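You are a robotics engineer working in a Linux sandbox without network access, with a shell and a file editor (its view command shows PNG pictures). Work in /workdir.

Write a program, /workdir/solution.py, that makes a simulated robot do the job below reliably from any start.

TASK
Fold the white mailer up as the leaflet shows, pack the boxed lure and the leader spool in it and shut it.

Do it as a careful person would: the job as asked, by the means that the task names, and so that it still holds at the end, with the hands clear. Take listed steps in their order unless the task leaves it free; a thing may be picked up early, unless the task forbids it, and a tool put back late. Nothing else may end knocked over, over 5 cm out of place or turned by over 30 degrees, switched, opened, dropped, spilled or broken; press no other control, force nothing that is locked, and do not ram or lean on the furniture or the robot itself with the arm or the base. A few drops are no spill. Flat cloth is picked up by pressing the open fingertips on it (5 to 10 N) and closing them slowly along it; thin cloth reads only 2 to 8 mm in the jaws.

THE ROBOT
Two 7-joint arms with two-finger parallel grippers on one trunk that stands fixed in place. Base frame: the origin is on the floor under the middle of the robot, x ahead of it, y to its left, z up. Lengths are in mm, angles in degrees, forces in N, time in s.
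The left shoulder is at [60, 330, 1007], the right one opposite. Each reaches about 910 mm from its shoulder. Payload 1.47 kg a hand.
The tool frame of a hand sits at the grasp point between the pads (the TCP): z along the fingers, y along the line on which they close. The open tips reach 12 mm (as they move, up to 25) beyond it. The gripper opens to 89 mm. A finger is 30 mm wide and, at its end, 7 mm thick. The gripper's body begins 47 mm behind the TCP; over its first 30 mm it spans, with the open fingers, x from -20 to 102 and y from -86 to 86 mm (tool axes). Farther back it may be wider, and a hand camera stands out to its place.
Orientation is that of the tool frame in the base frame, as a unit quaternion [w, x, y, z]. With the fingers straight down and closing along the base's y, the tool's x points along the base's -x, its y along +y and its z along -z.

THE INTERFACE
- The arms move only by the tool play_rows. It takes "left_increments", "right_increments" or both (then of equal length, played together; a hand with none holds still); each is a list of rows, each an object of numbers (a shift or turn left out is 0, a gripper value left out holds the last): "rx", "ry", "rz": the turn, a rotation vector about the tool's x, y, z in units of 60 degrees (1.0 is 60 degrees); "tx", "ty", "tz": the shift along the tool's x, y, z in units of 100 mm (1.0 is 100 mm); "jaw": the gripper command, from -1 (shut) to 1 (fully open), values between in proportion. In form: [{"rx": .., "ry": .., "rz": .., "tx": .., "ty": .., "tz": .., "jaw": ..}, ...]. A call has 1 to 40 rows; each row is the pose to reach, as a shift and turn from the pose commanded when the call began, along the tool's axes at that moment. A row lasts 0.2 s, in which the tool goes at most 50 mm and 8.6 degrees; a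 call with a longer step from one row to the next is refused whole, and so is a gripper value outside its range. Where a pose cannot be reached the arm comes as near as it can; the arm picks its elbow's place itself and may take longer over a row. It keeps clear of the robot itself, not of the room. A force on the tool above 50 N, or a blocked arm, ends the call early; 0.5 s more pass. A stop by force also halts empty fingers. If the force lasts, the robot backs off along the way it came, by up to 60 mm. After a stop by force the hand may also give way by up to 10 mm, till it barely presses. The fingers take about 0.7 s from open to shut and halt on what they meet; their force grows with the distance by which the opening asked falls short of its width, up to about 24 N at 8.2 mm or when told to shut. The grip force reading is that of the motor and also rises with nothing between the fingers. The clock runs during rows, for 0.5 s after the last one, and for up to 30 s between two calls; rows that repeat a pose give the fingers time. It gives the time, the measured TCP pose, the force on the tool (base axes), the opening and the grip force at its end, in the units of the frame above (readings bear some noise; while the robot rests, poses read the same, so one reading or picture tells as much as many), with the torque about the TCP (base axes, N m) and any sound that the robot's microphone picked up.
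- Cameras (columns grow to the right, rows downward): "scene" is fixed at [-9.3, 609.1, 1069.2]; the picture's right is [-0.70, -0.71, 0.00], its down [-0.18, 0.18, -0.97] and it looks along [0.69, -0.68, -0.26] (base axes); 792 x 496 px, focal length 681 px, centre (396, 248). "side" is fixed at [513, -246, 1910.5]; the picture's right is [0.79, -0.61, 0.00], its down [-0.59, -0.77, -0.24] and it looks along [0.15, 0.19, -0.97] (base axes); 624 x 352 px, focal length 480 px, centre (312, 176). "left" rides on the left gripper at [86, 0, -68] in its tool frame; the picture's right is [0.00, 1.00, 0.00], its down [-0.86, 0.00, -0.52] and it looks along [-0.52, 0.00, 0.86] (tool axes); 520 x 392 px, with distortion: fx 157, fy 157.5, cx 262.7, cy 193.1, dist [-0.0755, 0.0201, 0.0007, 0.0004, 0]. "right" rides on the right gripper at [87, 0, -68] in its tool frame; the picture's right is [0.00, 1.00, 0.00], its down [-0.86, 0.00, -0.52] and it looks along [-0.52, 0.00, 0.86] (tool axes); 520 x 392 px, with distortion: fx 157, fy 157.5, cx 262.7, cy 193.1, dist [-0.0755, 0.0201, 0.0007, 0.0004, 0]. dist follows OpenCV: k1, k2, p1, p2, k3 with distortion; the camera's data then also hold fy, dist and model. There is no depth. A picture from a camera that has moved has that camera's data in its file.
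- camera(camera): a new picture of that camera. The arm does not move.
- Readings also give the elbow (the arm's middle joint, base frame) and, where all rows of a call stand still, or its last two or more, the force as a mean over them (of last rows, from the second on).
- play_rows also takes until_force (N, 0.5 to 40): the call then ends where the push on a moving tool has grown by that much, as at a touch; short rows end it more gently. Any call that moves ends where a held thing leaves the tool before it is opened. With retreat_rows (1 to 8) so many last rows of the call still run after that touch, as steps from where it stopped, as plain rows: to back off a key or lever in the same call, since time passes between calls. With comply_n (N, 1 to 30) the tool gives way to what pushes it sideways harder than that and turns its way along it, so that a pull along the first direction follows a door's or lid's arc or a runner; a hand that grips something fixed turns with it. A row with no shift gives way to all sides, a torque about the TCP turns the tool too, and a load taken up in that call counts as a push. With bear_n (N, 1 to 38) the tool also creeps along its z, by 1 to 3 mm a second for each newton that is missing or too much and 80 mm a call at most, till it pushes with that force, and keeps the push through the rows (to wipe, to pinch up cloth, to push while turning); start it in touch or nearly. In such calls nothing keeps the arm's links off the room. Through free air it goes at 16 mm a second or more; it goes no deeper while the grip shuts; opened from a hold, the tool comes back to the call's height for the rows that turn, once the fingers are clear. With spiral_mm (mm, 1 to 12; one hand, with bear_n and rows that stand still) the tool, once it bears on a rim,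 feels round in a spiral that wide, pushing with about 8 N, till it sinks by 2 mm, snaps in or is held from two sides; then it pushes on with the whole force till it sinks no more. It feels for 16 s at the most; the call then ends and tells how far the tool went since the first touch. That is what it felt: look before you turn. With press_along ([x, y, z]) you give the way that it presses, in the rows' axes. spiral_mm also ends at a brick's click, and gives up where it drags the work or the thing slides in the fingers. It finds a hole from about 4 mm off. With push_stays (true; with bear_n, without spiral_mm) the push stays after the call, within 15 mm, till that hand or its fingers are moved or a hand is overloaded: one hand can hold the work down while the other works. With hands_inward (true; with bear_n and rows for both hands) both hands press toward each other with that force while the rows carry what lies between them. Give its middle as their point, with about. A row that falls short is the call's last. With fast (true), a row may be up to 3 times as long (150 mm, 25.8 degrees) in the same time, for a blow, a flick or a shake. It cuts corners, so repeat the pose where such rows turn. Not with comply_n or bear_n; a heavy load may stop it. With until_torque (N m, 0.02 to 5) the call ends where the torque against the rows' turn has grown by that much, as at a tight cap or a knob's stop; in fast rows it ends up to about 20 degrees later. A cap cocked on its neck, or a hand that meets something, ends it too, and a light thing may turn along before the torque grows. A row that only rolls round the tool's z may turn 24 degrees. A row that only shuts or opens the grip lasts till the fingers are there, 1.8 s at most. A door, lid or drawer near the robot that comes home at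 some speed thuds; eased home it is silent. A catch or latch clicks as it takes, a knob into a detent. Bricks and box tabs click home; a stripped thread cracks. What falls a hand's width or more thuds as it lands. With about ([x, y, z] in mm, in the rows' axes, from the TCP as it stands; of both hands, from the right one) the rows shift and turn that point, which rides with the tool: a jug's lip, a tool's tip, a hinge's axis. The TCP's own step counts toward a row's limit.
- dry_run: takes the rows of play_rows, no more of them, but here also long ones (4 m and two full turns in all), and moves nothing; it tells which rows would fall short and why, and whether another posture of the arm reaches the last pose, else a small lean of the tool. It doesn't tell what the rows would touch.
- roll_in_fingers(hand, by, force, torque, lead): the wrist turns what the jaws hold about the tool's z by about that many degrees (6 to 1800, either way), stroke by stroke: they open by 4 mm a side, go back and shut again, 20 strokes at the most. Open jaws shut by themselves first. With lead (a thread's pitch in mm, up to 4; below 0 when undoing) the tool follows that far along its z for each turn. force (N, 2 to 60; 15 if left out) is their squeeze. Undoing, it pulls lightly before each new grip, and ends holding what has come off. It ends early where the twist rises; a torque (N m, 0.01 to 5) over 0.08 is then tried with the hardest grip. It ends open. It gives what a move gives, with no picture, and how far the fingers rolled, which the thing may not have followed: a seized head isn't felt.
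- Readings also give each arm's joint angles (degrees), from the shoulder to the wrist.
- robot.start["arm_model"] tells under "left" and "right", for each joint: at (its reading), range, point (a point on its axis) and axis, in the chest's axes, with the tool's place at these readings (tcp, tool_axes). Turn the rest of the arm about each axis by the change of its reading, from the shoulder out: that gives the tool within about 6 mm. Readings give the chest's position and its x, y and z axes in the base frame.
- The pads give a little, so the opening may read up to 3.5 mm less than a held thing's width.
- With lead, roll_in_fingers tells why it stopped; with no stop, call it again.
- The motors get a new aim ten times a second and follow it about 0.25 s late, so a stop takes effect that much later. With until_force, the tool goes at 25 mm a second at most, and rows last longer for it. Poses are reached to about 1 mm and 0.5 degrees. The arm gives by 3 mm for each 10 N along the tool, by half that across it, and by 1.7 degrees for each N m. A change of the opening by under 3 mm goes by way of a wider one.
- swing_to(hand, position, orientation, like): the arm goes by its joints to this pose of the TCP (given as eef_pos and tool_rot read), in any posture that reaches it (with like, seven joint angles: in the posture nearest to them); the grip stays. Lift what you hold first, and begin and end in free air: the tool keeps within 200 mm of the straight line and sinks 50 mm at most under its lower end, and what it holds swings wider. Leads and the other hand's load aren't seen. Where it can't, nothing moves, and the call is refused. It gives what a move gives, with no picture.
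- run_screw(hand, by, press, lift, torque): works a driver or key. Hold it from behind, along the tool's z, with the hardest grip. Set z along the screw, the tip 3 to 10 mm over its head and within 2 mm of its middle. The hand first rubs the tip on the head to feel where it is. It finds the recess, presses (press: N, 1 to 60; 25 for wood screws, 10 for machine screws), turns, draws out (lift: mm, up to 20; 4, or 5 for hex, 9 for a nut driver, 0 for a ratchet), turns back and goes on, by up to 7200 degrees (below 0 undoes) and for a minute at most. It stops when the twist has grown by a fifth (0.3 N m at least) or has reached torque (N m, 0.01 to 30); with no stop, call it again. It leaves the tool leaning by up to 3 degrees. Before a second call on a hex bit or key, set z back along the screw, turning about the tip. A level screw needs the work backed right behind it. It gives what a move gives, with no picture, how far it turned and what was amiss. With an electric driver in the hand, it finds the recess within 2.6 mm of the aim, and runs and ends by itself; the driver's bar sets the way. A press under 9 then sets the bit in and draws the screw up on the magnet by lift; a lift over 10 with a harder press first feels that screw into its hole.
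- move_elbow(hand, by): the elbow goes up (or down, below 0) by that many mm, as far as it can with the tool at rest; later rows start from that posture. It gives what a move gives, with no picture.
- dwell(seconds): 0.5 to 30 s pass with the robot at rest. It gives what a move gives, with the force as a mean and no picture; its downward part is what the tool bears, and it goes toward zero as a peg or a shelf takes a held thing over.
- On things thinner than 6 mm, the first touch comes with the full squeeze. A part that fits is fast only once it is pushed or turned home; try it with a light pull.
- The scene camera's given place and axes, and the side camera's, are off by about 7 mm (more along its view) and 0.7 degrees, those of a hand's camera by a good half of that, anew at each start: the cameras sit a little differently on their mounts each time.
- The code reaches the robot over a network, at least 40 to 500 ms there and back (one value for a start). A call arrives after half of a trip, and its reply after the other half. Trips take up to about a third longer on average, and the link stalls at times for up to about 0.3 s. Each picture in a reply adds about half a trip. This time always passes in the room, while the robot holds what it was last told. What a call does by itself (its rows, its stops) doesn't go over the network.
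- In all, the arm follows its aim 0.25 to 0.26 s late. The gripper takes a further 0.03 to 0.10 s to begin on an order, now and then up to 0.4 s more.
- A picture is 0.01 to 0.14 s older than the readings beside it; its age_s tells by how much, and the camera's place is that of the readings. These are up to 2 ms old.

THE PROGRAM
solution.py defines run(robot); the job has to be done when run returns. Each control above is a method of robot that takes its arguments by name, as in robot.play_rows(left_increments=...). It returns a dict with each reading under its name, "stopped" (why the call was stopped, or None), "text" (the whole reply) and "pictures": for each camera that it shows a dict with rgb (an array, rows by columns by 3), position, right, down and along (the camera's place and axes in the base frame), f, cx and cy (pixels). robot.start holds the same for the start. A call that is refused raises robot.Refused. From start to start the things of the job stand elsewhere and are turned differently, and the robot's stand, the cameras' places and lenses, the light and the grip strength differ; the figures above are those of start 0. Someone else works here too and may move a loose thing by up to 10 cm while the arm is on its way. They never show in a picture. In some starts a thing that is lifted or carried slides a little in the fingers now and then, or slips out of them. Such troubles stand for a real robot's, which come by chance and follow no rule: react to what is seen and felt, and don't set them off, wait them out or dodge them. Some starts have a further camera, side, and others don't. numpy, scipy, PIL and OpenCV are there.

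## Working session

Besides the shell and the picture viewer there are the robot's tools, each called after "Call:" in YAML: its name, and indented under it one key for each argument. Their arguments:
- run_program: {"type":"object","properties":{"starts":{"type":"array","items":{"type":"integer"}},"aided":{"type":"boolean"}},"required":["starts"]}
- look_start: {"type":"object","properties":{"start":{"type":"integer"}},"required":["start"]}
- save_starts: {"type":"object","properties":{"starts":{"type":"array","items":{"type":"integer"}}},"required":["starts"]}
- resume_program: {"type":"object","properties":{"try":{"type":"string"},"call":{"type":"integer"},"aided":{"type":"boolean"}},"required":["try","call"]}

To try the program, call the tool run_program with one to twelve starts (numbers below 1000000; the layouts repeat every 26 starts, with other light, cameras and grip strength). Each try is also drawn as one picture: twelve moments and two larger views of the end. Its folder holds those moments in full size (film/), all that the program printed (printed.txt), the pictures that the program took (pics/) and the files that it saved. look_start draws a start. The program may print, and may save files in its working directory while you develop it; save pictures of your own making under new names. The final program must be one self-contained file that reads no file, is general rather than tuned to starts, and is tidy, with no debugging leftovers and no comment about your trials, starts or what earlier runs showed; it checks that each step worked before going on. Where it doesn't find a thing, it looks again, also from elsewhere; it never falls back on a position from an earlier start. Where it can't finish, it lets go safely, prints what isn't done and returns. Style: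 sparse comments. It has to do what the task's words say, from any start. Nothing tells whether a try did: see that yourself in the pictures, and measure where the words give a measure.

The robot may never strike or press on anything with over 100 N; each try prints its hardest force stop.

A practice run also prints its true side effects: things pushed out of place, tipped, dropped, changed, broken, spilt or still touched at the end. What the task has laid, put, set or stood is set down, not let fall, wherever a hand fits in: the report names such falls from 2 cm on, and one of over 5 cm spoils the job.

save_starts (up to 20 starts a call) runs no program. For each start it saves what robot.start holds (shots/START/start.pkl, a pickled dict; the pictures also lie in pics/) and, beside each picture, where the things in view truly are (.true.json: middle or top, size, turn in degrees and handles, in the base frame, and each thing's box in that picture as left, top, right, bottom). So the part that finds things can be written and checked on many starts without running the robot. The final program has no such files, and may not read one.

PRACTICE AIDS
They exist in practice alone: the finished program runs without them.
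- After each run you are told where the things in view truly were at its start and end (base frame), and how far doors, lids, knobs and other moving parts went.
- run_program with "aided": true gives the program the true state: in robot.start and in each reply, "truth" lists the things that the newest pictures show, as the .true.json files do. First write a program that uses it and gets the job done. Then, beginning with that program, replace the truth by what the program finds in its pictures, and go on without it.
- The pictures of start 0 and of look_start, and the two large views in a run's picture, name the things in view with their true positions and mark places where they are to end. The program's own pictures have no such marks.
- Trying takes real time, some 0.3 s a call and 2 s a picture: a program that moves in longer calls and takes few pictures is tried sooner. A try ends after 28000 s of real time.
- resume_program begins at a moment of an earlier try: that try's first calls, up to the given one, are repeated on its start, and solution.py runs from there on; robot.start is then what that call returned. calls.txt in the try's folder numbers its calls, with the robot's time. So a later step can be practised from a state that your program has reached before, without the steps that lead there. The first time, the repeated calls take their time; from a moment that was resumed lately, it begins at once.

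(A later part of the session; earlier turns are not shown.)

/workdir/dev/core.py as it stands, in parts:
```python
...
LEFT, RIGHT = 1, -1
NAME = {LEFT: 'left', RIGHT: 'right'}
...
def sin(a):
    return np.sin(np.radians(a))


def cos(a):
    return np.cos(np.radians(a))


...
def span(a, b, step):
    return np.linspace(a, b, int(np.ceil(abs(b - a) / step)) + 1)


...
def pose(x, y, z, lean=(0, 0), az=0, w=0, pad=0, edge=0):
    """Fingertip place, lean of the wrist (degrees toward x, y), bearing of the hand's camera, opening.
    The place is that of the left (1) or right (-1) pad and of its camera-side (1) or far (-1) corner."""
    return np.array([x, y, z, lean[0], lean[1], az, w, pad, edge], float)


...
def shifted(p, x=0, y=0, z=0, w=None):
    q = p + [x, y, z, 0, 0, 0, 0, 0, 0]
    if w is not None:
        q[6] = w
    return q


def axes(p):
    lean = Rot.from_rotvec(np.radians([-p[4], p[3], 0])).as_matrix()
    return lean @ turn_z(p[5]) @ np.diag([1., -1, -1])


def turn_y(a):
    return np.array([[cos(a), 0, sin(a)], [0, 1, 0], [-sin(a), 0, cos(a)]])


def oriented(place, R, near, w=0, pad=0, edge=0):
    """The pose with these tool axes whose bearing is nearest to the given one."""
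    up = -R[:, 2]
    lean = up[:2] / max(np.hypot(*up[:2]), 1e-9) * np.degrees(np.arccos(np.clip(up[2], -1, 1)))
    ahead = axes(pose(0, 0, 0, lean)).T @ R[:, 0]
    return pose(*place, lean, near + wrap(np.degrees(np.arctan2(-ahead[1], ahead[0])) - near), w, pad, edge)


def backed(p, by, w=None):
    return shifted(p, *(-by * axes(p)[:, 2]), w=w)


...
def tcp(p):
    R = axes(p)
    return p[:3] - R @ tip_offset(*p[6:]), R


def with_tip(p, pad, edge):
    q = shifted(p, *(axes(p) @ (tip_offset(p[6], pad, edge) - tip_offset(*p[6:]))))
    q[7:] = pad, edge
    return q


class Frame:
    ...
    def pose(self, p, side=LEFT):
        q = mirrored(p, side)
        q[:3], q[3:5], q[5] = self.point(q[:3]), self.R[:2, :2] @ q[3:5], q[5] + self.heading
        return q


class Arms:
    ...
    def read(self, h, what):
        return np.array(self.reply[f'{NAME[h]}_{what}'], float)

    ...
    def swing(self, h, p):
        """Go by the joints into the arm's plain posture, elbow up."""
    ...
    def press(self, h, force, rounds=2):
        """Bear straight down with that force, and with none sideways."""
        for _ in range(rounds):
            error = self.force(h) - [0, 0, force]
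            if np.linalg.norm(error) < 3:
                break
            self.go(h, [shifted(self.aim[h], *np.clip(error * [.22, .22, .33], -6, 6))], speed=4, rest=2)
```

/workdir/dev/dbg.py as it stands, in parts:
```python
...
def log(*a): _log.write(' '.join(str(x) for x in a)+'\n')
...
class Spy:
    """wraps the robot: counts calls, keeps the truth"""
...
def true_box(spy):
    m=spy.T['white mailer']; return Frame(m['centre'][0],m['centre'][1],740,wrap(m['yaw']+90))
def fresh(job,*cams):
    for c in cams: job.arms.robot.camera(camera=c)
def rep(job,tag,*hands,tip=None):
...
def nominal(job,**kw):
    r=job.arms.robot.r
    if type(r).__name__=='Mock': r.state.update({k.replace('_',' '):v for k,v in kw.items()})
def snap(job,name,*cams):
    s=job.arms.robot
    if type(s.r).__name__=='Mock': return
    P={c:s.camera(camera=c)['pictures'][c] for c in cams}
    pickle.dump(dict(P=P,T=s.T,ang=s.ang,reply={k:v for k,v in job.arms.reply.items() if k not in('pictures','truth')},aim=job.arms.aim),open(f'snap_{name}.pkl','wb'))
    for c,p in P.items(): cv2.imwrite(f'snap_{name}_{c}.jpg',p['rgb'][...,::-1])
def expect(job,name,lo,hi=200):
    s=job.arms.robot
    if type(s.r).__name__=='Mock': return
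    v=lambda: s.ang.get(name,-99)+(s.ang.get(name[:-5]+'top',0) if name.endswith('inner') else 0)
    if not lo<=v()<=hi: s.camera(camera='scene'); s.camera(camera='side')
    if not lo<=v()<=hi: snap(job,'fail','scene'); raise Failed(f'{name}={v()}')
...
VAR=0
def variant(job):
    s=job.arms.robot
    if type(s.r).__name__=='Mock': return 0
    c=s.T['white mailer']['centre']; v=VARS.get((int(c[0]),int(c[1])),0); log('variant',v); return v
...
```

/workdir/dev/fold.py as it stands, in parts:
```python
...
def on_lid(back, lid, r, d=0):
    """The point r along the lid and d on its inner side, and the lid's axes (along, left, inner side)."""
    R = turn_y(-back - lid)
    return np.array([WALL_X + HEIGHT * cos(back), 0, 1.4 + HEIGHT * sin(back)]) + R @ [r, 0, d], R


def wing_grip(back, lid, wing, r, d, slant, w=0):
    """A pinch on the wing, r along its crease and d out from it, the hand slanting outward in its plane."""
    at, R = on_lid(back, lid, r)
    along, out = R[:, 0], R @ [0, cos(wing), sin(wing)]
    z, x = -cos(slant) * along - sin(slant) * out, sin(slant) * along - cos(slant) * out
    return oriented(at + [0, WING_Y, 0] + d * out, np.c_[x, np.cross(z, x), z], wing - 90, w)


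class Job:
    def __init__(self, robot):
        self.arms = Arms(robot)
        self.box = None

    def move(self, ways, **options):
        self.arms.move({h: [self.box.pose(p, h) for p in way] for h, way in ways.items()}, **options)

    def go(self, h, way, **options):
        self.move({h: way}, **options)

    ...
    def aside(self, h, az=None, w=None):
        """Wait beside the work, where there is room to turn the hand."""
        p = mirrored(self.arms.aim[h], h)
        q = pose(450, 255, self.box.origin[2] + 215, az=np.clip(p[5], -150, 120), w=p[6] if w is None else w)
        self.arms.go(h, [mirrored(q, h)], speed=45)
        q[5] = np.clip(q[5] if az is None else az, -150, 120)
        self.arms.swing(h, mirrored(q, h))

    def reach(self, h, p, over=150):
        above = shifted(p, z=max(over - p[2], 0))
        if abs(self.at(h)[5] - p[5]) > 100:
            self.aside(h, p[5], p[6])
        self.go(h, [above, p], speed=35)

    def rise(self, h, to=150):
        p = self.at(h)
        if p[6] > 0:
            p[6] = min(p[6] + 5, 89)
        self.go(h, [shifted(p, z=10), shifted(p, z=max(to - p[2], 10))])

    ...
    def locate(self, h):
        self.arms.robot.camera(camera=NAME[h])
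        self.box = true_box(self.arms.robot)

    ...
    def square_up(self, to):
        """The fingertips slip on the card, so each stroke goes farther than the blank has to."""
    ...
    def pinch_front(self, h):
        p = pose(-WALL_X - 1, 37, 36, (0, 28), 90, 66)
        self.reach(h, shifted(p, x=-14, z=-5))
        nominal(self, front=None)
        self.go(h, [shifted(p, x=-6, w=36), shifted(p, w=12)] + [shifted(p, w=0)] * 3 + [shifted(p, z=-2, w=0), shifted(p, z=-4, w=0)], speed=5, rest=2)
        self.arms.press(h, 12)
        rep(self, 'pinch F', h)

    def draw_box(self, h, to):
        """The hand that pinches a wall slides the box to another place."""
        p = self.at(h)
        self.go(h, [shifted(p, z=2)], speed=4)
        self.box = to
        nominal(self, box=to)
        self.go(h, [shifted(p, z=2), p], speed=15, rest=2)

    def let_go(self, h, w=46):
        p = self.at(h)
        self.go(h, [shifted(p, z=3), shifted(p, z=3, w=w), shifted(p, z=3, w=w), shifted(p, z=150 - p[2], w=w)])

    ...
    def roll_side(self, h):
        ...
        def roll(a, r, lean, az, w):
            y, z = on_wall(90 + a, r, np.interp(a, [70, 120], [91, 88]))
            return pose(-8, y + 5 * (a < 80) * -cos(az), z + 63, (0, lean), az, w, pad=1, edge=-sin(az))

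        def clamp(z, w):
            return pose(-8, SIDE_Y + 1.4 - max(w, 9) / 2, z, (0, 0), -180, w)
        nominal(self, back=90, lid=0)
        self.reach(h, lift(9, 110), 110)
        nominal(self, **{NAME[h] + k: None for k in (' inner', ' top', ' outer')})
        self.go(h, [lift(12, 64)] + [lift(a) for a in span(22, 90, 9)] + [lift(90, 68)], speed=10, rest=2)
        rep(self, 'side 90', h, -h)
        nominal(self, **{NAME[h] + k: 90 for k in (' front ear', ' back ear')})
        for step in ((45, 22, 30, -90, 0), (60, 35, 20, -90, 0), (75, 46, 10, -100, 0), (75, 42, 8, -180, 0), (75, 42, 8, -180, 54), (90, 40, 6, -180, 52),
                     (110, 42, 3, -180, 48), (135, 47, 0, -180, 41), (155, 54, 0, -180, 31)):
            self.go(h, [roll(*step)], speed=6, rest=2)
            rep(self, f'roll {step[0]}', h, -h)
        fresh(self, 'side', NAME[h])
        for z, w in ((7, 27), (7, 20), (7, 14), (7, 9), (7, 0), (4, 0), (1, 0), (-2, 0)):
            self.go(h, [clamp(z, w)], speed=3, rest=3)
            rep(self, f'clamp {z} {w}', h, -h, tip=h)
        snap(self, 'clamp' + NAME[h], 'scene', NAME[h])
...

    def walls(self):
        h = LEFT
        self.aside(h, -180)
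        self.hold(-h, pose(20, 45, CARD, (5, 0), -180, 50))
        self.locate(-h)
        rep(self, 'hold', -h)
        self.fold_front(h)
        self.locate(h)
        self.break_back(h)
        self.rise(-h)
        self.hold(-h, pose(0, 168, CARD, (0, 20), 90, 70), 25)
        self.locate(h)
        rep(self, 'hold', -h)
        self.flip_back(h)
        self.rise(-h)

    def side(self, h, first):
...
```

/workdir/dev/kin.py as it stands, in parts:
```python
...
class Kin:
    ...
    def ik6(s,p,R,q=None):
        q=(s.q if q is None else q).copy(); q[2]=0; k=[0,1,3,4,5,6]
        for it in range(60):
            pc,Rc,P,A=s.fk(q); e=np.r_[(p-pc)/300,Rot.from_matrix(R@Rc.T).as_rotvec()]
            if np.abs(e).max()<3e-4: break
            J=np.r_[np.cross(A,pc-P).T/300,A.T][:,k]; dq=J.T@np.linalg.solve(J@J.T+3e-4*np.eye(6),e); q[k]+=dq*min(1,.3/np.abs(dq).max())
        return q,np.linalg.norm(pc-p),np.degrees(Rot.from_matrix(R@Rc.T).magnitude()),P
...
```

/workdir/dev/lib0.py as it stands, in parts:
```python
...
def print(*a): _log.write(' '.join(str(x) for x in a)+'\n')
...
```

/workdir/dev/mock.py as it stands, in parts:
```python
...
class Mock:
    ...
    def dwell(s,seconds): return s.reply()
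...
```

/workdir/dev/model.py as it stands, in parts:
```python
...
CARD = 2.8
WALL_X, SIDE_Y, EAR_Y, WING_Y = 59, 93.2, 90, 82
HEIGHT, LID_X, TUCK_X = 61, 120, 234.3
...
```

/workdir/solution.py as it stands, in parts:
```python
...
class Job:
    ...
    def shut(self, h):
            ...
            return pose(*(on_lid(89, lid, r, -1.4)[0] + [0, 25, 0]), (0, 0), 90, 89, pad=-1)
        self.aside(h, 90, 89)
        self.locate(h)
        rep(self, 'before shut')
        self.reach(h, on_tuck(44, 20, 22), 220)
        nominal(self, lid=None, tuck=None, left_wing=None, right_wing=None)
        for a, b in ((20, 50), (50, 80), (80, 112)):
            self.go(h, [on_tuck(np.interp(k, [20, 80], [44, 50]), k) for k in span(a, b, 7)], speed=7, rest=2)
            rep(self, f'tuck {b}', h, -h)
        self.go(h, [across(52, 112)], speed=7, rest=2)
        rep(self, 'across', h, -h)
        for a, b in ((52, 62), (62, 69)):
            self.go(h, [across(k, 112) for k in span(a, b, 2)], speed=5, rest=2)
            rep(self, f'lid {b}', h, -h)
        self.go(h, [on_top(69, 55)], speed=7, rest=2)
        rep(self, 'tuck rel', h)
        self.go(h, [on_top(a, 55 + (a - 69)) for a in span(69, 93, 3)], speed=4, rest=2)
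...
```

```bash
cd /workdir; for d in runs/046_*; do echo == $d; sed -n '/side lift/,$p' $d/log.txt | cut -c1-160 | head -70; done
```

```text
== runs/046_start13
[73] side lift: rF[-0.9 -0.1 -3.5] w3 lF[ 0.9 -0.7  7.8] w3 B=82 rfe=87 ro=58 ri=11 rt=10 rbe=83 M[592, 8, 743, 0, 1]
[75] side rel: rfe=83 ro=25 ri=20 rt=14 rbe=75
[78] side 90: rF[-0.2 -1.  -0.6] w0 lF[-0.5  2.7  8.2] w3 rfe=90 ro=89 ri=-2 rt=-0 rbe=89 M[591, 11, 742, 0, 0]
[79] roll 45: rF[ 1.1 -9.9 -3.8] w0 lF[-2.8  7.  12. ] w3 lo=2 ro=90 ri=4 rt=16 rbe=91 M[594, 14, 747, 2, 3]
[80] roll 60: rF[-0.3 -1.7  2.3] w0 lF[0.5 3.3 7.4] w3 lo=1 ri=26 rt=28 M[593, 14, 741, 1, 0]
[81] roll 75: rF[ 0.1 -0.6  1.6] w0 lF[0.5 3.5 6.9] w3 ri=28 rt=46
[82] roll 75: rF[-0.3  0.1  2.2] w0 lF[0.6 3.2 7.2] w3 ri=26 rt=47
[83] roll 75: rF[-0.6  0.5  2.2] w54 lF[0.4 2.8 6.6] w3 ro=88 rt=50 rbe=89 M[592, 12, 741, 0, 0]
[84] roll 90: rF[ 1.4 -0.6  2.2] w51 lF[0.4 3.  7.3] w3 ro=90 ri=30 rt=61
[85] roll 110: rF[-1.  -0.6  2.6] w48 lF[-0.1  2.6  7.2] w3 ri=42 rt=69
[86] roll 135: rF[-0.2  1.   1.3] w41 lF[0.5 1.5 7.3] w3 ro=88 ri=53 rt=82
[87] roll 155: rF[0.6 1.  1.6] w31 lF[0.1 1.3 7. ] w3 B=84 ri=65 rt=91
[90] clamp 7 27: rF[0.1 1.3 1.5] w27 lF[0.2 1.  6.8] w3 tip[ -8.3 -83.    8.1] ri=71
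[91] clamp 7 20: rF[-1.2  2.2  1.6] w23 lF[ 0.5 -0.5  6.2] w4 tip[ -8.2 -83.1   7.8] ri=81 rt=85 M[590, 9, 741, 0, 0]
[92] clamp 7 14: rF[-2.1  1.2  1.1] w16 lF[ 0.9 -1.   6.2] w3 tip[ -8.2 -87.5   8.8] ro=89 ri=102 rt=72
[93] clamp 7 9: rF[-1.5  0.6  2.1] w12 lF[ 1.1 -1.1  6. ] w3 tip[ -7.9 -89.6   8.9] ri=108 rt=70
[94] clamp 7 0: rF[-0.2  0.2  2.2] w10 lF[ 0.9 -1.   6.2] w3 tip[ -8.3 -90.    9. ] ri=110
[95] clamp 4 0: rF[-3.  -1.5  7.5] w10 lF[ 1.  -0.3  5.7] w3 tip[ -8.3 -90.    9. ]
[96] clamp 1 0: rF[-5.5 -2.2 14.1] w10 lF[ 1.1 -0.9  5.3] w3 tip[ -8.3 -89.9   8.9]
[97] clamp -2 0: rF[-8.5 -3.8 20.1] w10 lF[ 1.6 -0.8  5.4] w3 tip[ -8.2 -90.9   8.8] rt=71
[100] back: rF[ 0.1 -0.3  0.2] w30 lF[ 0.8 -0.2  6.1] w3 ri=104 rt=75
[103] side rel:
[104] all rel:
[112] pinch F: rF[-2.  -0.9 10.2] w3 M[588, 11, 741, 0, 0]
[115] left back ear: lF[-0.7  0.8  0.1] w0 lbe=146 B=90
[116] ear rel: lbe=76
[118] left front ear: lF[ 0.8  0.9 -0.1] w0 lfe=146
[119] ear rel: lfe=77
[122] side push: lF[-1.1  6.9  4.5] w48
[124] side walk: lF[0.7 1.5 1.3] w46 li=43 lt=22 lo=6 M[589, 8, 741, 0, 0]
[125] side pinch: lF[-0.2 -1.4  0. ] w3 li=48 lt=25 M[589, 10, 741, 0, 0]
[126] side lift: lF[-0.5 -0.6 -4. ] w3 rF[ 0.6 -0.4  7.6] w3 lfe=87 li=15 lt=8 lo=57 lbe=83 B=83 M[590, 12, 743, 0, 1]
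[128] side rel: lfe=82 li=23 lt=10 lo=26 lbe=76 M[589, 12, 741, 0, 0]
[131] side 90: lF[-0.2  0.9  0. ] w0 rF[-0.3 -0.3  7.6] w3 lfe=89 lo=88 lbe=89
[132] roll 45: lF[0.7 1.3 1.1] w0 rF[-0.3 -1.1  7.5] w3 li=31 lt=17 lo=90 M[589, 10, 741, 0, 0]
[133] roll 60: lF[-0.8  1.3  1.3] w0 rF[-0.  -0.5  7.2] w3 li=41 lt=22
[134] roll 75: lF[0.8 0.1 1.6] w0 rF[-0.3 -0.6  7.3] w3 li=50 lt=27
[135] roll 75: lF[ 0.3 -0.2  2. ] w0 rF[-0.4 -0.5  7. ] w3 li=53
[136] roll 75: lF[-0.1 -0.4  2. ] w53 rF[-0.3 -0.7  7.2] w3 li=59 lo=86
[137] roll 90: lF[ 0.7 -0.5  2. ] w52 rF[-0.4 -0.7  7.1] w3 li=67 lo=89
[138] roll 110: lF[-0.3  0.1  1.5] w48 rF[-0.3 -0.4  6.9] w3 li=86 lt=29
[139] roll 135: lF[-0.2  0.2  1. ] w42 rF[-0.  -0.5  6.7] w3 li=113 lt=25
[140] roll 155: lF[-0.  -1.   0.9] w32 rF[-0.2 -0.2  6.8] w3 li=130
[143] clamp 7 27: lF[ 0.6 -2.  -0.2] w27 rF[-0.3  0.2  6.6] w3 tip[-6.2 80.8  6.4] lt=29 M[587, 12, 741, 0, 0]
[144] clamp 7 20: lF[-0.1 -3.  -0. ] w21 rF[-0.3  1.1  6.7] w3 tip[-5.4 84.2  6.1] li=127 lt=39
[145] clamp 7 14: lF[ 0.1 -2.6 -0.4] w15 rF[-0.   1.4  6.1] w3 tip[-5.3 87.7  6. ] li=124 lt=49
[146] clamp 7 9: lF[ 0.4 -2.1  0. ] w11 rF[-0.   1.5  6.2] w3 tip[-5.8 89.   6.2] li=122 lt=55 lo=90
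[147] clamp 7 0: lF[ 0.8 -1.4 -0.2] w9 rF[0.2 1.9 6.4] w3 tip[-5.5 89.7  6.4] lt=58
[148] clamp 4 0: lF[-0.9 -0.3  3.1] w9 rF[0.1 1.7 6.1] w3 tip[-5.5 90.6  6.2] li=121
[149] clamp 1 0: lF[-4.   1.5  9.3] w9 rF[0.3 2.  5.7] w3 tip[-5.8 90.1  6.3]
[150] clamp -2 0: lF[-5.9  1.9 15.1] w9 rF[0.6 1.7 5.4] w3 tip[-5.7 90.   6.2]
[153] back: lF[-0.2 -0.5  1. ] w30 rF[-0.7  0.8  6.5] w3 li=115 lt=52
[156] side rel: lfe=87 li=76 lt=33
FAILED left inner=108.30000000000001
== runs/046_start23
[68] side lift: rF[-0.7 -0.8 -2. ] w3 lF[ 1.1 -0.6  8.2] w3 ri=5 rt=18 ro=56 rbe=82 rfe=86 lo=2 M[591, 7, 744, 0, 2]
[70] side rel: ri=10 rt=23 ro=25 rbe=74 rfe=82 B=83
[73] side 90: rF[-0.2 -1.1 -0.2] w0 lF[ 1.1 -0.5  7.6] w3 ro=87 rbe=89 rfe=89
[74] roll 45: rF[-0.  -0.9  0.8] w0 lF[ 1.1 -0.8  8. ] w3 ri=12 rt=33 ro=90 M[590, 9, 742, 0, 1]
[75] roll 60: rF[ 0.1 -1.4  1.2] w0 lF[ 1.  -1.2  7.7] w3 ri=17 rt=42
[76] roll 75: rF[ 0. -1.  1.] w0 lF[ 0.8 -1.4  7.9] w3 ri=22 rt=52
[77] roll 75: rF[0.2 0.1 1.8] w0 lF[ 0.8 -1.5  7.4] w3
[78] roll 75: rF[0.  0.3 1.6] w54 lF[ 1.1 -1.9  7.6] w3 rt=57 ro=86
[79] roll 90: rF[ 0.2 -0.6  2.2] w52 lF[ 0.9 -1.4  7.5] w3 ri=24 rt=65 ro=90
[80] roll 110: rF[ 0.1 -0.6  2.3] w49 lF[ 0.6 -1.   7.3] w3 ri=31 rt=78
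[81] roll 135: rF[0.1 1.4 1.3] w42 lF[ 0.8 -1.2  7.4] w3 ri=44 rt=89
[82] roll 155: rF[0.2 1.2 0.9] w31 lF[ 0.7 -0.5  7.3] w3 ri=63 rt=92 B=85
[85] clamp 7 27: rF[-0.3  1.7  0.1] w27 lF[ 0.6 -0.9  7.7] w3 tip[ -8.2 -81.4   7.3] ri=67 rt=94
[86] clamp 7 20: rF[0.1 2.8 0.5] w21 lF[ 1.  -0.7  7.6] w3 tip[ -7.6 -84.7   7.8] ri=89 rt=80
[87] clamp 7 14: rF[-1.   2.3  2.1] w15 lF[ 0.8 -0.8  7.4] w3 tip[ -8.2 -87.4   8.3] ri=103 rt=71
  [88] STOP stopped in row 4 (right hand): the held thing left the tool; the commanded pose is now the measured one
[89] clamp 7 9: rF[-0.9 -0.2  2. ] w10 lF[ 0.2 -3.7  8.7] w3 tip[ -7.7 -90.5   7.1] rt=78
[90] clamp 7 0: rF[-0.8  0.2  2.2] w9 lF[ 0.1 -3.2  8.6] w3 tip[ -8.  -90.5   7.5]
[91] clamp 4 0: rF[-3.  -1.2  7.3] w9 lF[ 0.4 -3.5  8.3] w3 tip[ -7.9 -90.5   7.5]
[92] clamp 1 0: rF[-5.8 -1.8 13. ] w9 lF[ 0.4 -2.5  7.9] w3 tip[ -7.5 -90.3   7.4]
[93] clamp -2 0: rF[-6.4 -3.2 17.2] w9 lF[ 0.4 -1.3  7.7] w3 tip[ -7.3 -90.2   7.3]
[96] back: rF[-0.  -0.   0.2] w30 lF[-0.4 -1.4  9.2] w3 ri=100
[99] side rel:
[100] all rel:
[109] pinch F: rF[-0.8 -1.5 10. ] w3 rt=80
[112] left back ear: lF[-0.5  0.5 -0.1] w0 B=89 lbe=145
[113] ear rel: lbe=76
[115] left front ear: lF[0.9 0.2 0.5] w0 lfe=148
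[116] ear rel: lfe=77
[119] side push: lF[0.  6.6 2.6] w47
[121] side walk: lF[0.1 1.2 0.2] w46 li=45 lt=23 lo=6 M[589, 7, 741, 0, 0]
[122] side pinch: lF[-0.6  1.1  0.4] w3 li=49
[123] side lift: lF[-0.9  0.7 -2.4] w3 rF[ 1.5 -0.2  6.9] w3 B=84 lfe=87 li=14 lt=7 lo=58 lbe=84 M[590, 10, 742, 0, 0]
[125] side rel: lfe=82 li=24 lt=10 lo=26 lbe=76
[128] side 90: lF[-0.3  1.1 -0.9] w0 rF[-0.1 -1.7  8. ] w3 lfe=89 li=-2 lt=-0 lo=88 lbe=89 M[589, 8, 742, 0, 0]
[129] roll 45: lF[-0.4  4.   0.9] w0 rF[-0.1 -1.9  8.1] w3 li=22 lt=17 lo=90
[130] roll 60: lF[-0.2  1.6  2.3] w0 rF[-0.4 -2.2  7.7] w3 li=32 lt=27
[131] roll 75: lF[ 0.6 -0.1  2.2] w0 rF[-0.2 -2.3  7.5] w3 li=34 lt=41
[132] roll 75: lF[0.4 0.5 1.8] w0 rF[-0.4 -2.2  7.3] w2 li=32
[133] roll 75: lF[ 0.4 -0.1  2. ] w55 rF[-0.1 -1.6  7.2] w2 li=34 lt=46 lo=87
[134] roll 90: lF[-0.7 -0.1  2.1] w52 rF[ 0.2 -1.5  7.1] w2 lt=55 lo=90
[135] roll 110: lF[-0.3 -0.2  1.4] w48 rF[ 0.  -0.9  7.1] w2 lt=74
[136] roll 135: lF[-0.  -0.6  1.7] w42 rF[ 0.1 -0.9  6.7] w3 li=42 lt=90
[137] roll 155: lF[ 0.2 -0.6  2.2] w31 rF[ 0.1 -0.2  6.5] w3 B=86 li=58 lt=96 M[589, 10, 741, 0, 0]
[140] clamp 7 27: lF[ 0.  -1.8  0.5] w28 rF[-0.1 -0.4  6.6] w3 tip[-5.9 80.9  7.2] li=63
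  [141] STOP stopped in row 5 (left hand): the held thing left the tool; the commanded pose is now the measured one
[142] clamp 7 20: lF[-0.1 -0.2  0.6] w22 rF[0.3 1.8 5.6] w3 tip[-6.2 84.2  7.1] li=86 lt=81
  [143] STOP stopped in row 5 (left hand): the held thing left the tool; the commanded pose is now the measured one
[144] clamp 7 14: lF[-0.1  0.  -0.1] w14 rF[-1.  -0.2  6.3] w3 tip[-7.4 88.7  6.6] li=99
  [145] heard: click, click
[145] clamp 7 9: lF[ 0.3 -1.7 -0.6] w9 rF[-0.8 -0.3  6.6] w3 tip[-7.3 90.1  6.9]
[146] clamp 7 0: lF[ 0.3 -0.8 -0.2] w9 rF[-0.8 -0.5  6.6] w3 tip[-7.5 90.1  7.3]
[147] clamp 4 0: lF[-1.7 -0.1  4.7] w9 rF[-0.1 -0.3  6.1] w3 tip[-6.9 90.1  7.3]
[148] clamp 1 0: lF[-3.9  1.  10.1] w9 rF[ 0.1 -0.1  5.8] w3 tip[-6.8 90.   7.3]
[149] clamp -2 0: lF[-6.9  2.9 15.8] w9 rF[0.8 0.3 5.3] w3 tip[-6.6 90.2  7.3]
[152] back: lF[-0.1 -0.4 -0.4] w30 rF[-0.6 -0.7  6. ] w3
[155] side rel:
[156] all rel:
[172] pinch W: lF[-1.   0.9  4.6] w3 L=2 lw=-1 M[586, 8, 742, 1, 0]
[174] T broken: rF[ 0.7 -0.1  0.5] w0 lF[-2.3  0.5  4.5] w3 L=4 lw=21 T=3 M[557, 37, 745, -22, 2]
[175] T rel: L=3 lw=8 M[575, 17, 743, -8, 1]
[177] wing pushed: lF[-1.   0.6  4.1] w3 rF[ 0.6 -0.2 -0.3] w0 lw=16 M[565, 28, 743, -16, 1]
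[178] wing rolled: lF[1.  1.7 7.4] w3 rF[ 0.6 -0.1 -0.1] w0 rw=2 L=-5 lw=113 M[557, 33, 745, -17, 2]
[179] lid 16: lF[-1.   2.5 12.8] w3 rF[ 0.2 -0.1 -0.4] w0 L=12 M[559, 30, 742, -17, 1]
[180] lid 32: lF[-2.8  5.5 13.2] w5 rF[ 1.2 -1.   0.1] w0 rw=4 L=29 lw=109 M[561, 24, 742, -17, 1]
  [181] heard: click, click
[181] lid 46: lF[-3.6  1.7  9. ] w5 rF[ 0.9 -0.3  0.7] w0 B=88 L=42 lw=102 M[570, 12, 742, -12, 0]
[187] steady: rF[ 0.8 -6.2 10.9] w43 ri=97 rt=82 rbe=91 rw=20 B=84 L=54 lw=99 M[573, 21, 746, -11, 3]
[188] wings rel: rF[ 0.8 -0.3  0.3] w40 rw=8 L=29 lw=78 T=1 M[497, 29, 741, -11, 0]
[191] before shut:
```

```bash
cd /workdir; ls runs | tail -3; sed -n '/before shut/,$p' runs/046_start23/log.txt | cut -c1-170; d=runs/046_start23; python3 -c "
import cv2,numpy as np
d='$d'
a=[cv2.imread(f'{d}/snap_sides_{c}.jpg') for c in ('scene','left','right')]
b=[cv2.imread(f'{d}/snap_clampleft_{c}.jpg') for c in ('scene','left')]
s=cv2.resize(a[0][150:380,280:540],None,fx=2,fy=2,interpolation=cv2.INTER_CUBIC)
t=cv2.resize(b[0][150:380,280:540],None,fx=2,fy=2,interpolation=cv2.INTER_CUBIC)
cv2.imwrite('pics/a.png',np.vstack([np.hstack([s,t]),np.hstack([a[1],b[1]])]))"
```

```text
045_start13
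046_start13
046_start23
[191] before shut:
[193] tuck 50: lF[ 0.2  0.3 -0.1] w89 rF[ 0.1 -0.   0. ] w40
[194] tuck 80: lF[-4.4  3.9 22.9] w90 rF[-0.1  0.1  0.3] w40 L=36 li=92 lt=88 lw=83 T=7 M[498, 28, 749, -11, 7]
[195] tuck 112: lF[-5.3  5.2 34.2] w90 rF[ 3.2 -0.6  0.1] w40 ri=95 rt=84 rw=4 L=71 lw=88 T=-3 M[507, 27, 774, -13, 34]
[196] across: lF[-2.3  0.4  7.4] w65 rF[1.3 0.3 0.7] w40 ri=89 rt=90 rw=-20 L=87 T=-20 M[503, 28, 766, -14, 25]
[197] lid 62: lF[-3.6  2.3  7.9] w66 rF[1.3 0.5 3.3] w40 rw=-26 L=92 T=-16 M[504, 29, 764, -14, 23]
[198] lid 69: lF[-4.3  1.7  7.7] w65 rF[1.5 0.2 2.6] w40 rt=92 rw=-32 L=96
[199] tuck rel: lF[-0.1  0.3  0.9] w89 rw=-12 L=80 T=-11 M[516, 25, 741, -16, 0]
[200] lid 93: lF[1.5 0.5 4.4] w89 rF[-0.1  0.1  0.1] w40 rw=-31 L=95 M[497, 33, 741, -13, 0]
[202] lid pressed: lF[1.3 0.4 7.7] w90
[204] lid rel: rw=-15 L=64 M[493, 35, 741, -12, 0]
[207] end:
[208] end:
[209] end:
```

View /workdir/pics/a.png

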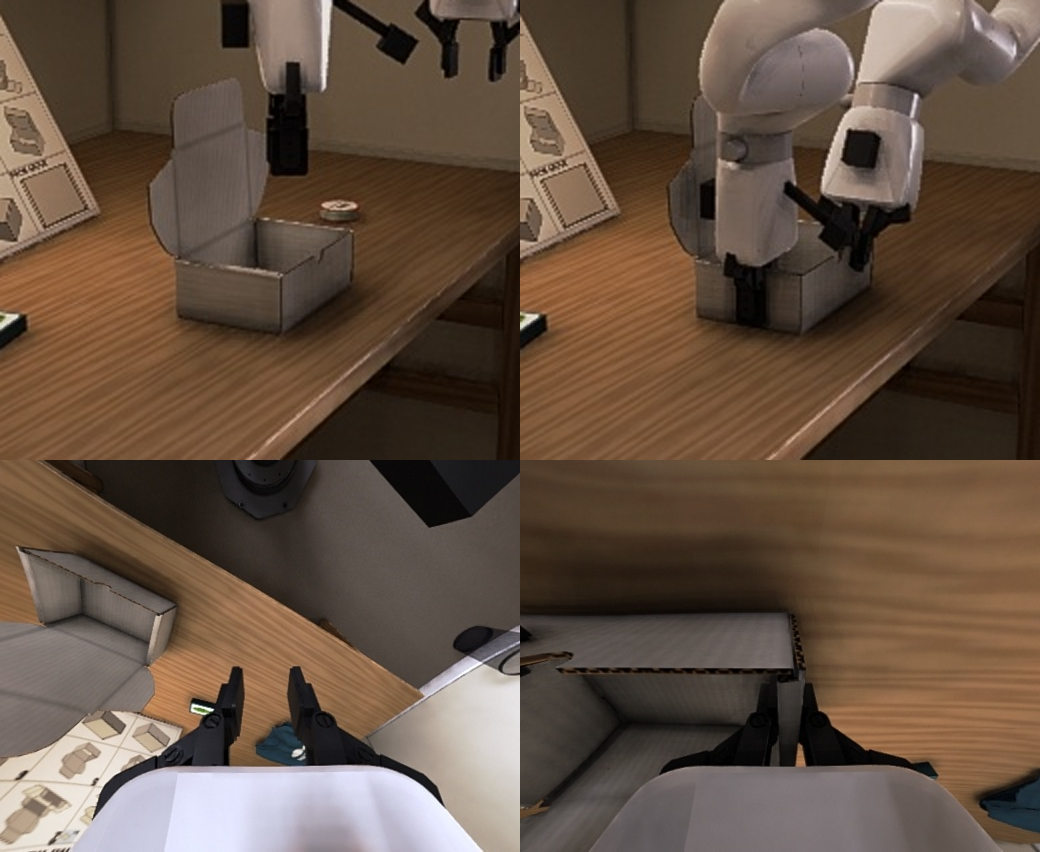

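```bash
cd /workdir/dev; cp shut.py shut_v3.py; python3 - <<'E'
s=open('fold.py').read()
a=s.index("        for step in ((45, 22, 30, -90, 0)"); b=s.index('    def walls')
new='''        self.arms.sounds = ''
        for steps in ([(45, 20, 30, -90, 0), (60, 20, 20, -90, 0), (75, 22, 8, -100, 0)],
                      [(80, 20, -4, -180, 0), (80, 20, -4, -180, 34)], [(100, 18, 0, -180, 31), (120, 21, 0, -180, 27)],
                      [(140, 40, 0, -180, 34), (155, 54, 0, -180, 31)]):
            self.go(h, [roll(*step) for step in steps], speed=6, rest=2)
            rep(self, f'roll {steps[-1][0]}', h, -h)
        for way in ([clamp(8, 27), clamp(8, 20), clamp(8, 14), clamp(8, 9)], [clamp(8, 4)] * 3 + [clamp(1, 4)], [clamp(-5, 4)]):
            self.go(h, way, speed=2, rest=3)
            rep(self, 'clamp', h, -h, tip=h)
        free = shifted(clamp(8, 0), y=-3, w=30)
        self.go(h, [clamp(8, 4), free, free, shifted(free, z=70)], speed=12, rest=1)
        rep(self, 'free', h, -h)
        nominal(self, **{NAME[h] + k: 90 for k in (' inner', ' top', ' outer')})
        if self.arms.sounds.count('click') < 2:
            self.go(h, [clamp(78, 0)] * 3 + [clamp(68, 0), clamp(62, 0), clamp(57, 0)], speed=3, rest=3)
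            rep(self, 'seat', h, -h, tip=h)
        self.rise(h)
        fresh(self, 'side', NAME[h])
        rep(self, 'side rel')
        expect(self, NAME[h] + ' inner', 172)

'''
s=s[:a]+new+s[b:]
a=s.index('def wing_grip'); b=s.index('class Job')
s=s[:a]+s[b:]
open('fold.py','w').write(s)
E
cat > shut.py <<'E'

    def break_tuck(self, h):
        def grip(a, w=0):
            crease, R = on_lid(BACK, -8 * a / 65, TUCK_X - LID_X)
            R = R @ turn_y(-a)
            return oriented(crease + R @ [12, 22, 0], R @ turn_y(90) @ axes(pose(0, 0, 0, (0, TUCK_LEAN), 90)), 90, w)
        self.reach(h, backed(grip(0, 50), 55), 250)
        nominal(self, tuck=None, lid=None)
        self.go(h, [grip(0, 50), grip(0)], speed=15, rest=3)
        rep(self, 'T pinch', h, -h)
        self.go(h, [grip(a) for a in span(0, 65, 5)], turn=5, rest=2)
        rep(self, 'T bent', h, -h)
        self.go(h, [grip(a) for a in span(65, 35, 6)] + [grip(35, 40)] * 2 + [backed(grip(35, 40), 60)], speed=20)
        nominal(self, tuck=33, lid=0)
        rep(self, 'T rel')

    def fold_wing(self, h):
        def at(a, w, gap=0):
            hinge, R = on_lid(BACK, 0, 66)
            out, face = R @ [0, cos(a), sin(a)], R @ [0, sin(a), -cos(a)]
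            place = hinge + [0, WING_Y, 0] + 38 * out + (1.4 + gap) * face + [np.interp(a, [0, 90], [10, 0]), 0, 0]
            return pose(*place, (0, 45), 90, w, pad=1, edge=-1)
        name = NAME[h] + ' wing'
        self.reach(h, shifted(at(0, 55, 18), y=45, z=20), 190)
        nominal(self, **{name: None})
        self.go(h, [at(0, 55, 18)] + [at(a, 55) for a in span(0, 120, 12)], speed=10, rest=2)
        rep(self, 'W 120', h, -h)
        self.go(h, [at(140, 38), at(160, 24), at(176, 8)], speed=5, rest=2)
        rep(self, 'W 176', h, -h)
        self.go(h, [with_tip(at(176, 8), 0, -1) * [1, 1, 1, 1, 1, 1, 0, 1, 1]], rest=25)
        rep(self, 'W flat', h, -h)
        self.go(h, [at(140, 50), at(110, 65), at(85, 70), at(85, 70, 25), shifted(at(85, 70, 25), y=40, z=40)], speed=20)
        nominal(self, **{name: 92})
        rep(self, 'W rel')

    def steady(self, h):
        """Bear on the top of a side wall, clear of the lid's way."""
        p = pose(-3, 87, HEIGHT + CARD + 3.5, (0, 25), 90, 70, edge=-1)
        self.reach(h, shifted(p, y=10, z=25))
        self.go(h, [shifted(p, z=8)], speed=10, rest=1)
        self.go(h, [shifted(p, z=-4)], speed=4, rest=2)
        self.arms.press(h, 16)
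        rep(self, 'steady', h, tip=h)

    def shut(self, h):
        def on_tuck(lid, tuck, gap=0, lean=-10, w=89):
            crease, R = on_lid(BACK, lid, TUCK_X - LID_X)
            place = crease + R @ turn_y(-tuck) @ [30, 15, -1.4 - gap]
            return pose(*(place + [np.interp(lid + tuck, [75, 100], [6, 0]), 0, 0]), (lean, 0), 90, w, pad=1)

        def across(lid, tuck):
            p = on_tuck(lid, tuck)
            x, _, z = on_lid(BACK, lid, 50, -1.4)[0] - p[:3]
            return on_tuck(lid, tuck, 0, -np.degrees(np.arctan2(z, x)), np.hypot(x, z))

        def on_top(lid, r):
            return pose(*(on_lid(BACK, lid, r, -1.4)[0] + [0, 15, 0]), (0, 0), 90, 89, pad=-1)
        self.reach(h, on_tuck(0, 33, 20), 260)
        nominal(self, lid=None, tuck=None, left_wing=None, right_wing=None)
        for a, b in (((0, 33), (22, 48)), ((22, 48), (40, 70)), ((40, 70), (50, 95)), ((50, 95), (53, 112))):
            self.go(h, [on_tuck(*k) for k in np.linspace(a, b, 7)], speed=8, rest=2)
            rep(self, f'tuck {b}', h, -h)
        self.go(h, [across(54, 112)], speed=7, rest=2)
        rep(self, 'across', h, -h)
        for a, b in ((54, 62), (62, 70)):
            self.go(h, [across(k, 112) for k in span(a, b, 2)], speed=5, rest=2)
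            rep(self, f'lid {b}', h, -h)
        self.go(h, [on_top(70, 55)], speed=7, rest=2)
        rep(self, 'tuck rel', h)
        self.go(h, [on_top(a, 55 + (a - 70)) for a in span(70, 93, 3)], speed=4, rest=2)
        rep(self, 'lid 93', h, -h)
        self.arms.press(h, 12)
        rep(self, 'lid pressed', h)
        self.rise(-h)
        self.rise(h)
        rep(self, 'lid rel')
        self.aside(h)
        for _ in range(2):
            self.arms.reply = self.arms.robot.dwell(seconds=8)
            fresh(self, 'scene')
            rep(self, 'end')

    def close(self, h):
        self.aside(h, 90, 50)
        self.locate(h)
        self.pinch_front(-h)
        self.locate(h)
        self.break_tuck(h)
        self.fold_wing(h)
        self.let_go(-h)
        self.locate(h)
        self.steady(h)
        self.locate(-h)
        self.fold_wing(-h)
        fresh(self, 'scene')
        self.shut(-h)


BACK, TUCK_LEAN = 86, -15
E
cat > r1.py <<'E'

def run(robot):
    job=Job(Spy(robot)); job.box=true_box(job.arms.robot)
    global VAR; VAR=variant(job)
    try:
        for h in NAME: job.arms.swing(h,pose(450,255*h,980,az=-25*h))
        job.square_up(Frame(505,10,740,0))
        job.walls(); snap(job,'walls','scene')
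        job.side(RIGHT,True); job.side(LEFT,False)
        job.aside(LEFT); job.aside(RIGHT); snap(job,'sides','scene','left','right')
        job.close(LEFT)
    except Failed as e: log('FAILED',e)
E
cat > r4.py <<'E'

def run(robot):
    job=Job(Spy(robot)); job.box=true_box(job.arms.robot)
    for h in NAME: job.arms.swing(h,pose(450,255*h,980,az=90*h))
    nominal(job,front=90,back=86,**{s+k:90 for s in('left','right') for k in(' inner',' top',' outer',' front ear',' back ear')})
    job.close(LEFT)
E
./mk fold.py shut.py r4.py; python3 mock.py "(590,10,740,0)" "T bent" "W flat" "lid 62" 2>&1 | head -40
```

```text
T pinch: l.stretch=11 l.SHORT=-55
T bent: l.SHORT=-27 l.stretch=-62 l.j4=-59 l.j2=-5 HANDS=30
T rel: l.j2=-5 l.j4=-59 l.stretch=-62 HANDS=30
W 120: l.j4=-49 l.stretch=-52 l.tip-T=-1 l.j2=0
W 176: l.j2=1 l.j4=-47 l.stretch=-50 l.link-L=-1 l.tip-L=1
W flat: l.j2=2 l.j4=-45 l.stretch=-48 l.tip-L=-1 l.link-L=0
W rel: l.j2=1 l.j4=-47 l.stretch=-50 l.link-L=-1
steady: l.j2=-10 l.j4=-63 l.stretch=-66 l.tip-lo=-1 l.tip-lbe=-1 l.tip-li=-1
W 120: l.tip-lbe=-1 l.tip-lo=-1 l.tip-li=-1 r.tip-rw=2
W 176: l.tip-lbe=-1 l.tip-lo=-1 l.tip-li=-1 r.link-L=-1 r.tip-L=1
W flat: l.tip-lbe=-1 l.tip-lo=-1 l.tip-li=-1 r.tip-L=-1 r.link-L=0
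W rel: l.tip-lbe=-1 l.tip-lo=-1 l.tip-li=-1 r.link-L=-1
tuck (22, 48): l.tip-lbe=-1 l.tip-lo=-1 l.tip-li=-1 r.tip-T=-0 r.SHORT=-16 r.stretch=-32 r.j4=-29
tuck (40, 70): r.j4=-43 r.stretch=-46 l.tip-lbe=-1 l.tip-lo=-1 l.tip-li=-1
tuck (50, 95): r.j4=-47 r.stretch=-50 l.tip-lbe=-1 l.tip-lo=-1 l.tip-li=-1 r.j2=10
tuck (53, 112): r.j2=9 r.j4=-47 r.stretch=-50 l.tip-lbe=-1 l.tip-lo=-1 l.tip-li=-1
across: r.j4=-39 r.stretch=-42 l.tip-lbe=-1 l.tip-lo=-1 l.tip-li=-1
lid 62: r.j4=-35 r.stretch=-38 l.tip-lbe=-1 l.tip-lo=-1 l.tip-li=-1
lid 70: r.j4=-47 r.stretch=-50 l.tip-lbe=-1 l.tip-lo=-1 l.tip-li=-1 r.j2=6
tuck rel: r.j2=7 r.j4=-47 r.stretch=-50 l.tip-lbe=-1 l.tip-lo=-1 l.tip-li=-1
lid 93: r.j2=1 r.j4=-54 r.stretch=-57 l.tip-lbe=-1 l.tip-lo=-1 l.tip-li=-1
lid pressed: r.j2=-0 r.j4=-54 r.stretch=-57 l.tip-lbe=-1 l.tip-lo=-1 l.tip-li=-1
lid rel: l.j2=-9 l.j4=-63 l.stretch=-66 l.tip-lbe=-0 l.tip-lo=0 l.tip-li=-1 r.j2=1 r.j4=-54 r.stretch=-57
end: r.j2=8 r.j4=-82 r.stretch=-85
rows 446
```

View /workdir/pics/mock.png

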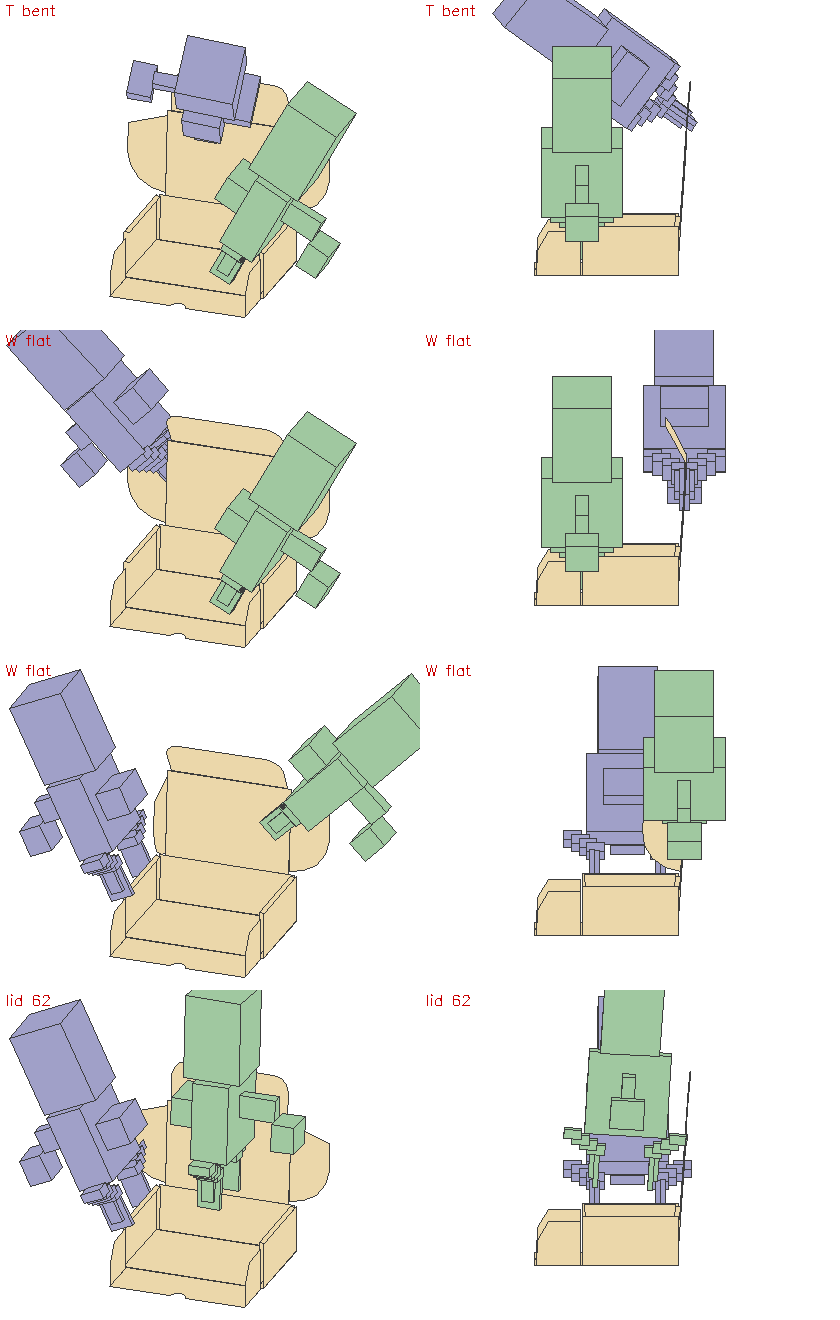

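```bash
cd /workdir/dev; python3 - <<'E'
s=open('shut.py').read()
s=s.replace("self.reach(h, backed(grip(0, 50), 55), 250)","self.reach(h, shifted(grip(0, 50), y=110, z=12), 200)")
s=s.replace("[grip(35, 40)] * 2 + [backed(grip(35, 40), 60)], speed=20)","[grip(35, 50)] * 2 + [shifted(grip(35, 50), y=130, z=12)], speed=20)")
s=s.replace("self.reach(h, on_tuck(0, 33, 20), 260)","self.reach(h, shifted(on_tuck(0, 33, 16), y=110), 215)\n        self.go(h, [on_tuck(0, 33, 16)])")
s=s.replace("""        self.locate(h)
        self.break_tuck(h)""","""        self.locate(h)
        self.draw_box(-h, Frame(540, 10, self.box.origin[2], 0))
        self.locate(h)
        self.break_tuck(h)""")
open('shut.py','w').write(s)
E
for L in -10 20; do sed -i "s/^BACK, TUCK_LEAN = .*/BACK, TUCK_LEAN = 86, $L/" shut.py; ./mk fold.py shut.py r4.py; python3 mock.py "(590,10,740,0)" 2>&1 | sed 's/l.tip-l[a-z]*=-*[01] *//g' | grep -v ': *$' | head -40; done
```

```text
T bent: l.j7=-21
T rel: l.j7=-21
W 176: l.link-L=-1 l.tip-L=1
W flat: l.link-L=0 l.tip-L=-1
W rel: l.link-L=-1
W 120: r.tip-rw=2
W 176: r.link-L=-1 r.tip-L=1
W flat: r.link-L=0 r.tip-L=-1
W rel: r.link-L=-1
rows 459
T bent: l.sing=0 l.SHORT=-1 l.j5=-41
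T rel: l.j5=-219 l.sing=0 l.j7=-113
W 120: l.j5=-242 l.j7=-125
W 176: l.j5=-243 l.j7=-123 l.link-L=-1 l.tip-L=1
W flat: l.j5=-243 l.j7=-121 l.tip-L=-1 l.link-L=0
W rel: l.j5=-243 l.j7=-125 l.link-L=-1
steady: l.j5=-231 l.j7=-118 
W 120: r.tip-rw=2
W 176: r.link-L=-1 r.tip-L=1
W flat: r.tip-L=-1 r.link-L=0
W rel: r.link-L=-1
lid rel: l.j5=-226 l.j7=-110 
rows 464
```

```bash
cd /workdir/dev; cat > /tmp/t.py <<'E'
import sys,pickle,numpy as np
sys.path.insert(0,'/workdir/dev')
from kin import Kin
exec(open('/workdir/dev/core.py').read()); exec(open('/workdir/dev/model.py').read())
s=open('/workdir/dev/fold.py').read(); exec(s[:s.index('class Job')])
st=pickle.load(open('/workdir/shots/23/start.pkl','rb')); np.set_printoptions(precision=0,suppress=True)
K=Kin(st,'left'); print(np.degrees(K.lim).T)
for bx,by in((540,10),(540,70)):
  for TL in(-20,0,15,35):
    for az in(90,):
        B=Frame(bx,by,740,0); K.q=np.radians([30,-12,0,130,0,60,az+30]); o=[]
        for a in span(0,65,5):
            crease,R=on_lid(86,-8*a/65,114.3); R=R@turn_y(-a)
            p=B.pose(oriented(crease+R@[12,22,0],R@turn_y(90)@axes(pose(0,0,0,(0,TL),az)),az,0)); t,Rr=tcp(p)
            K.q,ep,er,J=K.ik6(t,Rr)
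            if a in(0,30,50,65): o.append(str(np.degrees(K.q)[4:]))
        print(bx,by,TL,az,*o,J[3])
E
python3 /tmp/t.py
```

```text
[[-175. -116. -175.   -3. -175.  -95. -175.]
 [ 175.  118.  175.  181.  175.  178.  175.]]
540 10 -20 90 [-15. 105. 122.] [-33.  65. 147.] [-54.  54. 171.] [-73.  53. 192.] [ 174.  223. 1260.]
540 10 0 90 [  2.  80. 117.] [-18.  40. 133.] [-54.  24. 167.] [-91.  25. 202.] [ 160.  266. 1280.]
540 10 15 90 [ 17.  68. 107.] [  8.  27. 109.] [-40.   2. 148.] [-127.    6.  232.] [ 170.  279. 1279.]
540 10 35 90 [40. 62. 88.] [56. 29. 61.] [95. 15. 18.] [135.  17. -30.] [ 162.  276. 1281.]
540 70 -20 90 [-15.  92. 121.] [-34.  59. 145.] [-57.  48. 171.] [-78.  48. 194.] [ 161.  254. 1276.]
540 70 0 90 [  2.  76. 112.] [-16.  37. 127.] [-56.  19. 163.] [-99.  20. 206.] [ 147.  289. 1289.]
540 70 15 90 [ 17.  68. 101.] [13. 27. 99.] [ -6.  -3. 113.] [-152.    3.  254.] [ 159.  293. 1285.]
540 70 35 90 [40. 64. 83.] [57. 34. 55.] [92. 20. 15.] [126.  22. -25.] [ 148.  297. 1289.]
```

```bash
cd /workdir/dev; sed -i "s/^BACK, TUCK_LEAN = .*/BACK = 86/; s/(0, TUCK_LEAN)/(0, 42)/; s/crease + R @ \[12, 22, 0\]/crease + R @ [17, 35, 0]/" shut.py; ./mk fold.py shut.py r4.py; python3 mock.py "(590,10,740,0)" 2>&1 | sed 's/l.tip-l[a-z]*=-*[01] *//g' | grep -v ': *$' | head -40; ./mk fold.py shut.py r1.py
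```

```text
W 176: l.link-L=-1 l.tip-L=1
W flat: l.tip-L=-1 l.link-L=0
W rel: l.link-L=-1
W 120: r.tip-rw=2
W 176: r.link-L=-1 r.tip-L=1
W flat: r.tip-L=-1 r.link-L=0
W rel: r.link-L=-1
rows 469
```

Call:
run_program:
  starts: [23,13]
  aided: true

```text
start 23: the simulator could not run this start; take another

start 13: the simulator could not run this start; take another
```

```bash
cd /workdir; for d in runs/047_*; do echo == $d; sed -n '/side lift/,$p' $d/log.txt | grep -v "ear\b\|ear:\|side push\|side walk\|side pinch\|all rel" | cut -c1-150 | head -80; done
```

```text
== runs/047_*sed: can't read runs/047_*/log.txt: No such file or directory
```

```bash
cd /workdir; ls runs | tail -3; python3 -m py_compile solution.py && echo compiles; wc -l solution.py; df -h /workdir | tail -1
```

```text
045_start13
046_start13
046_start23
compiles
744 solution.py
/dev/vda        252G  2.1G   80G   3% /
```

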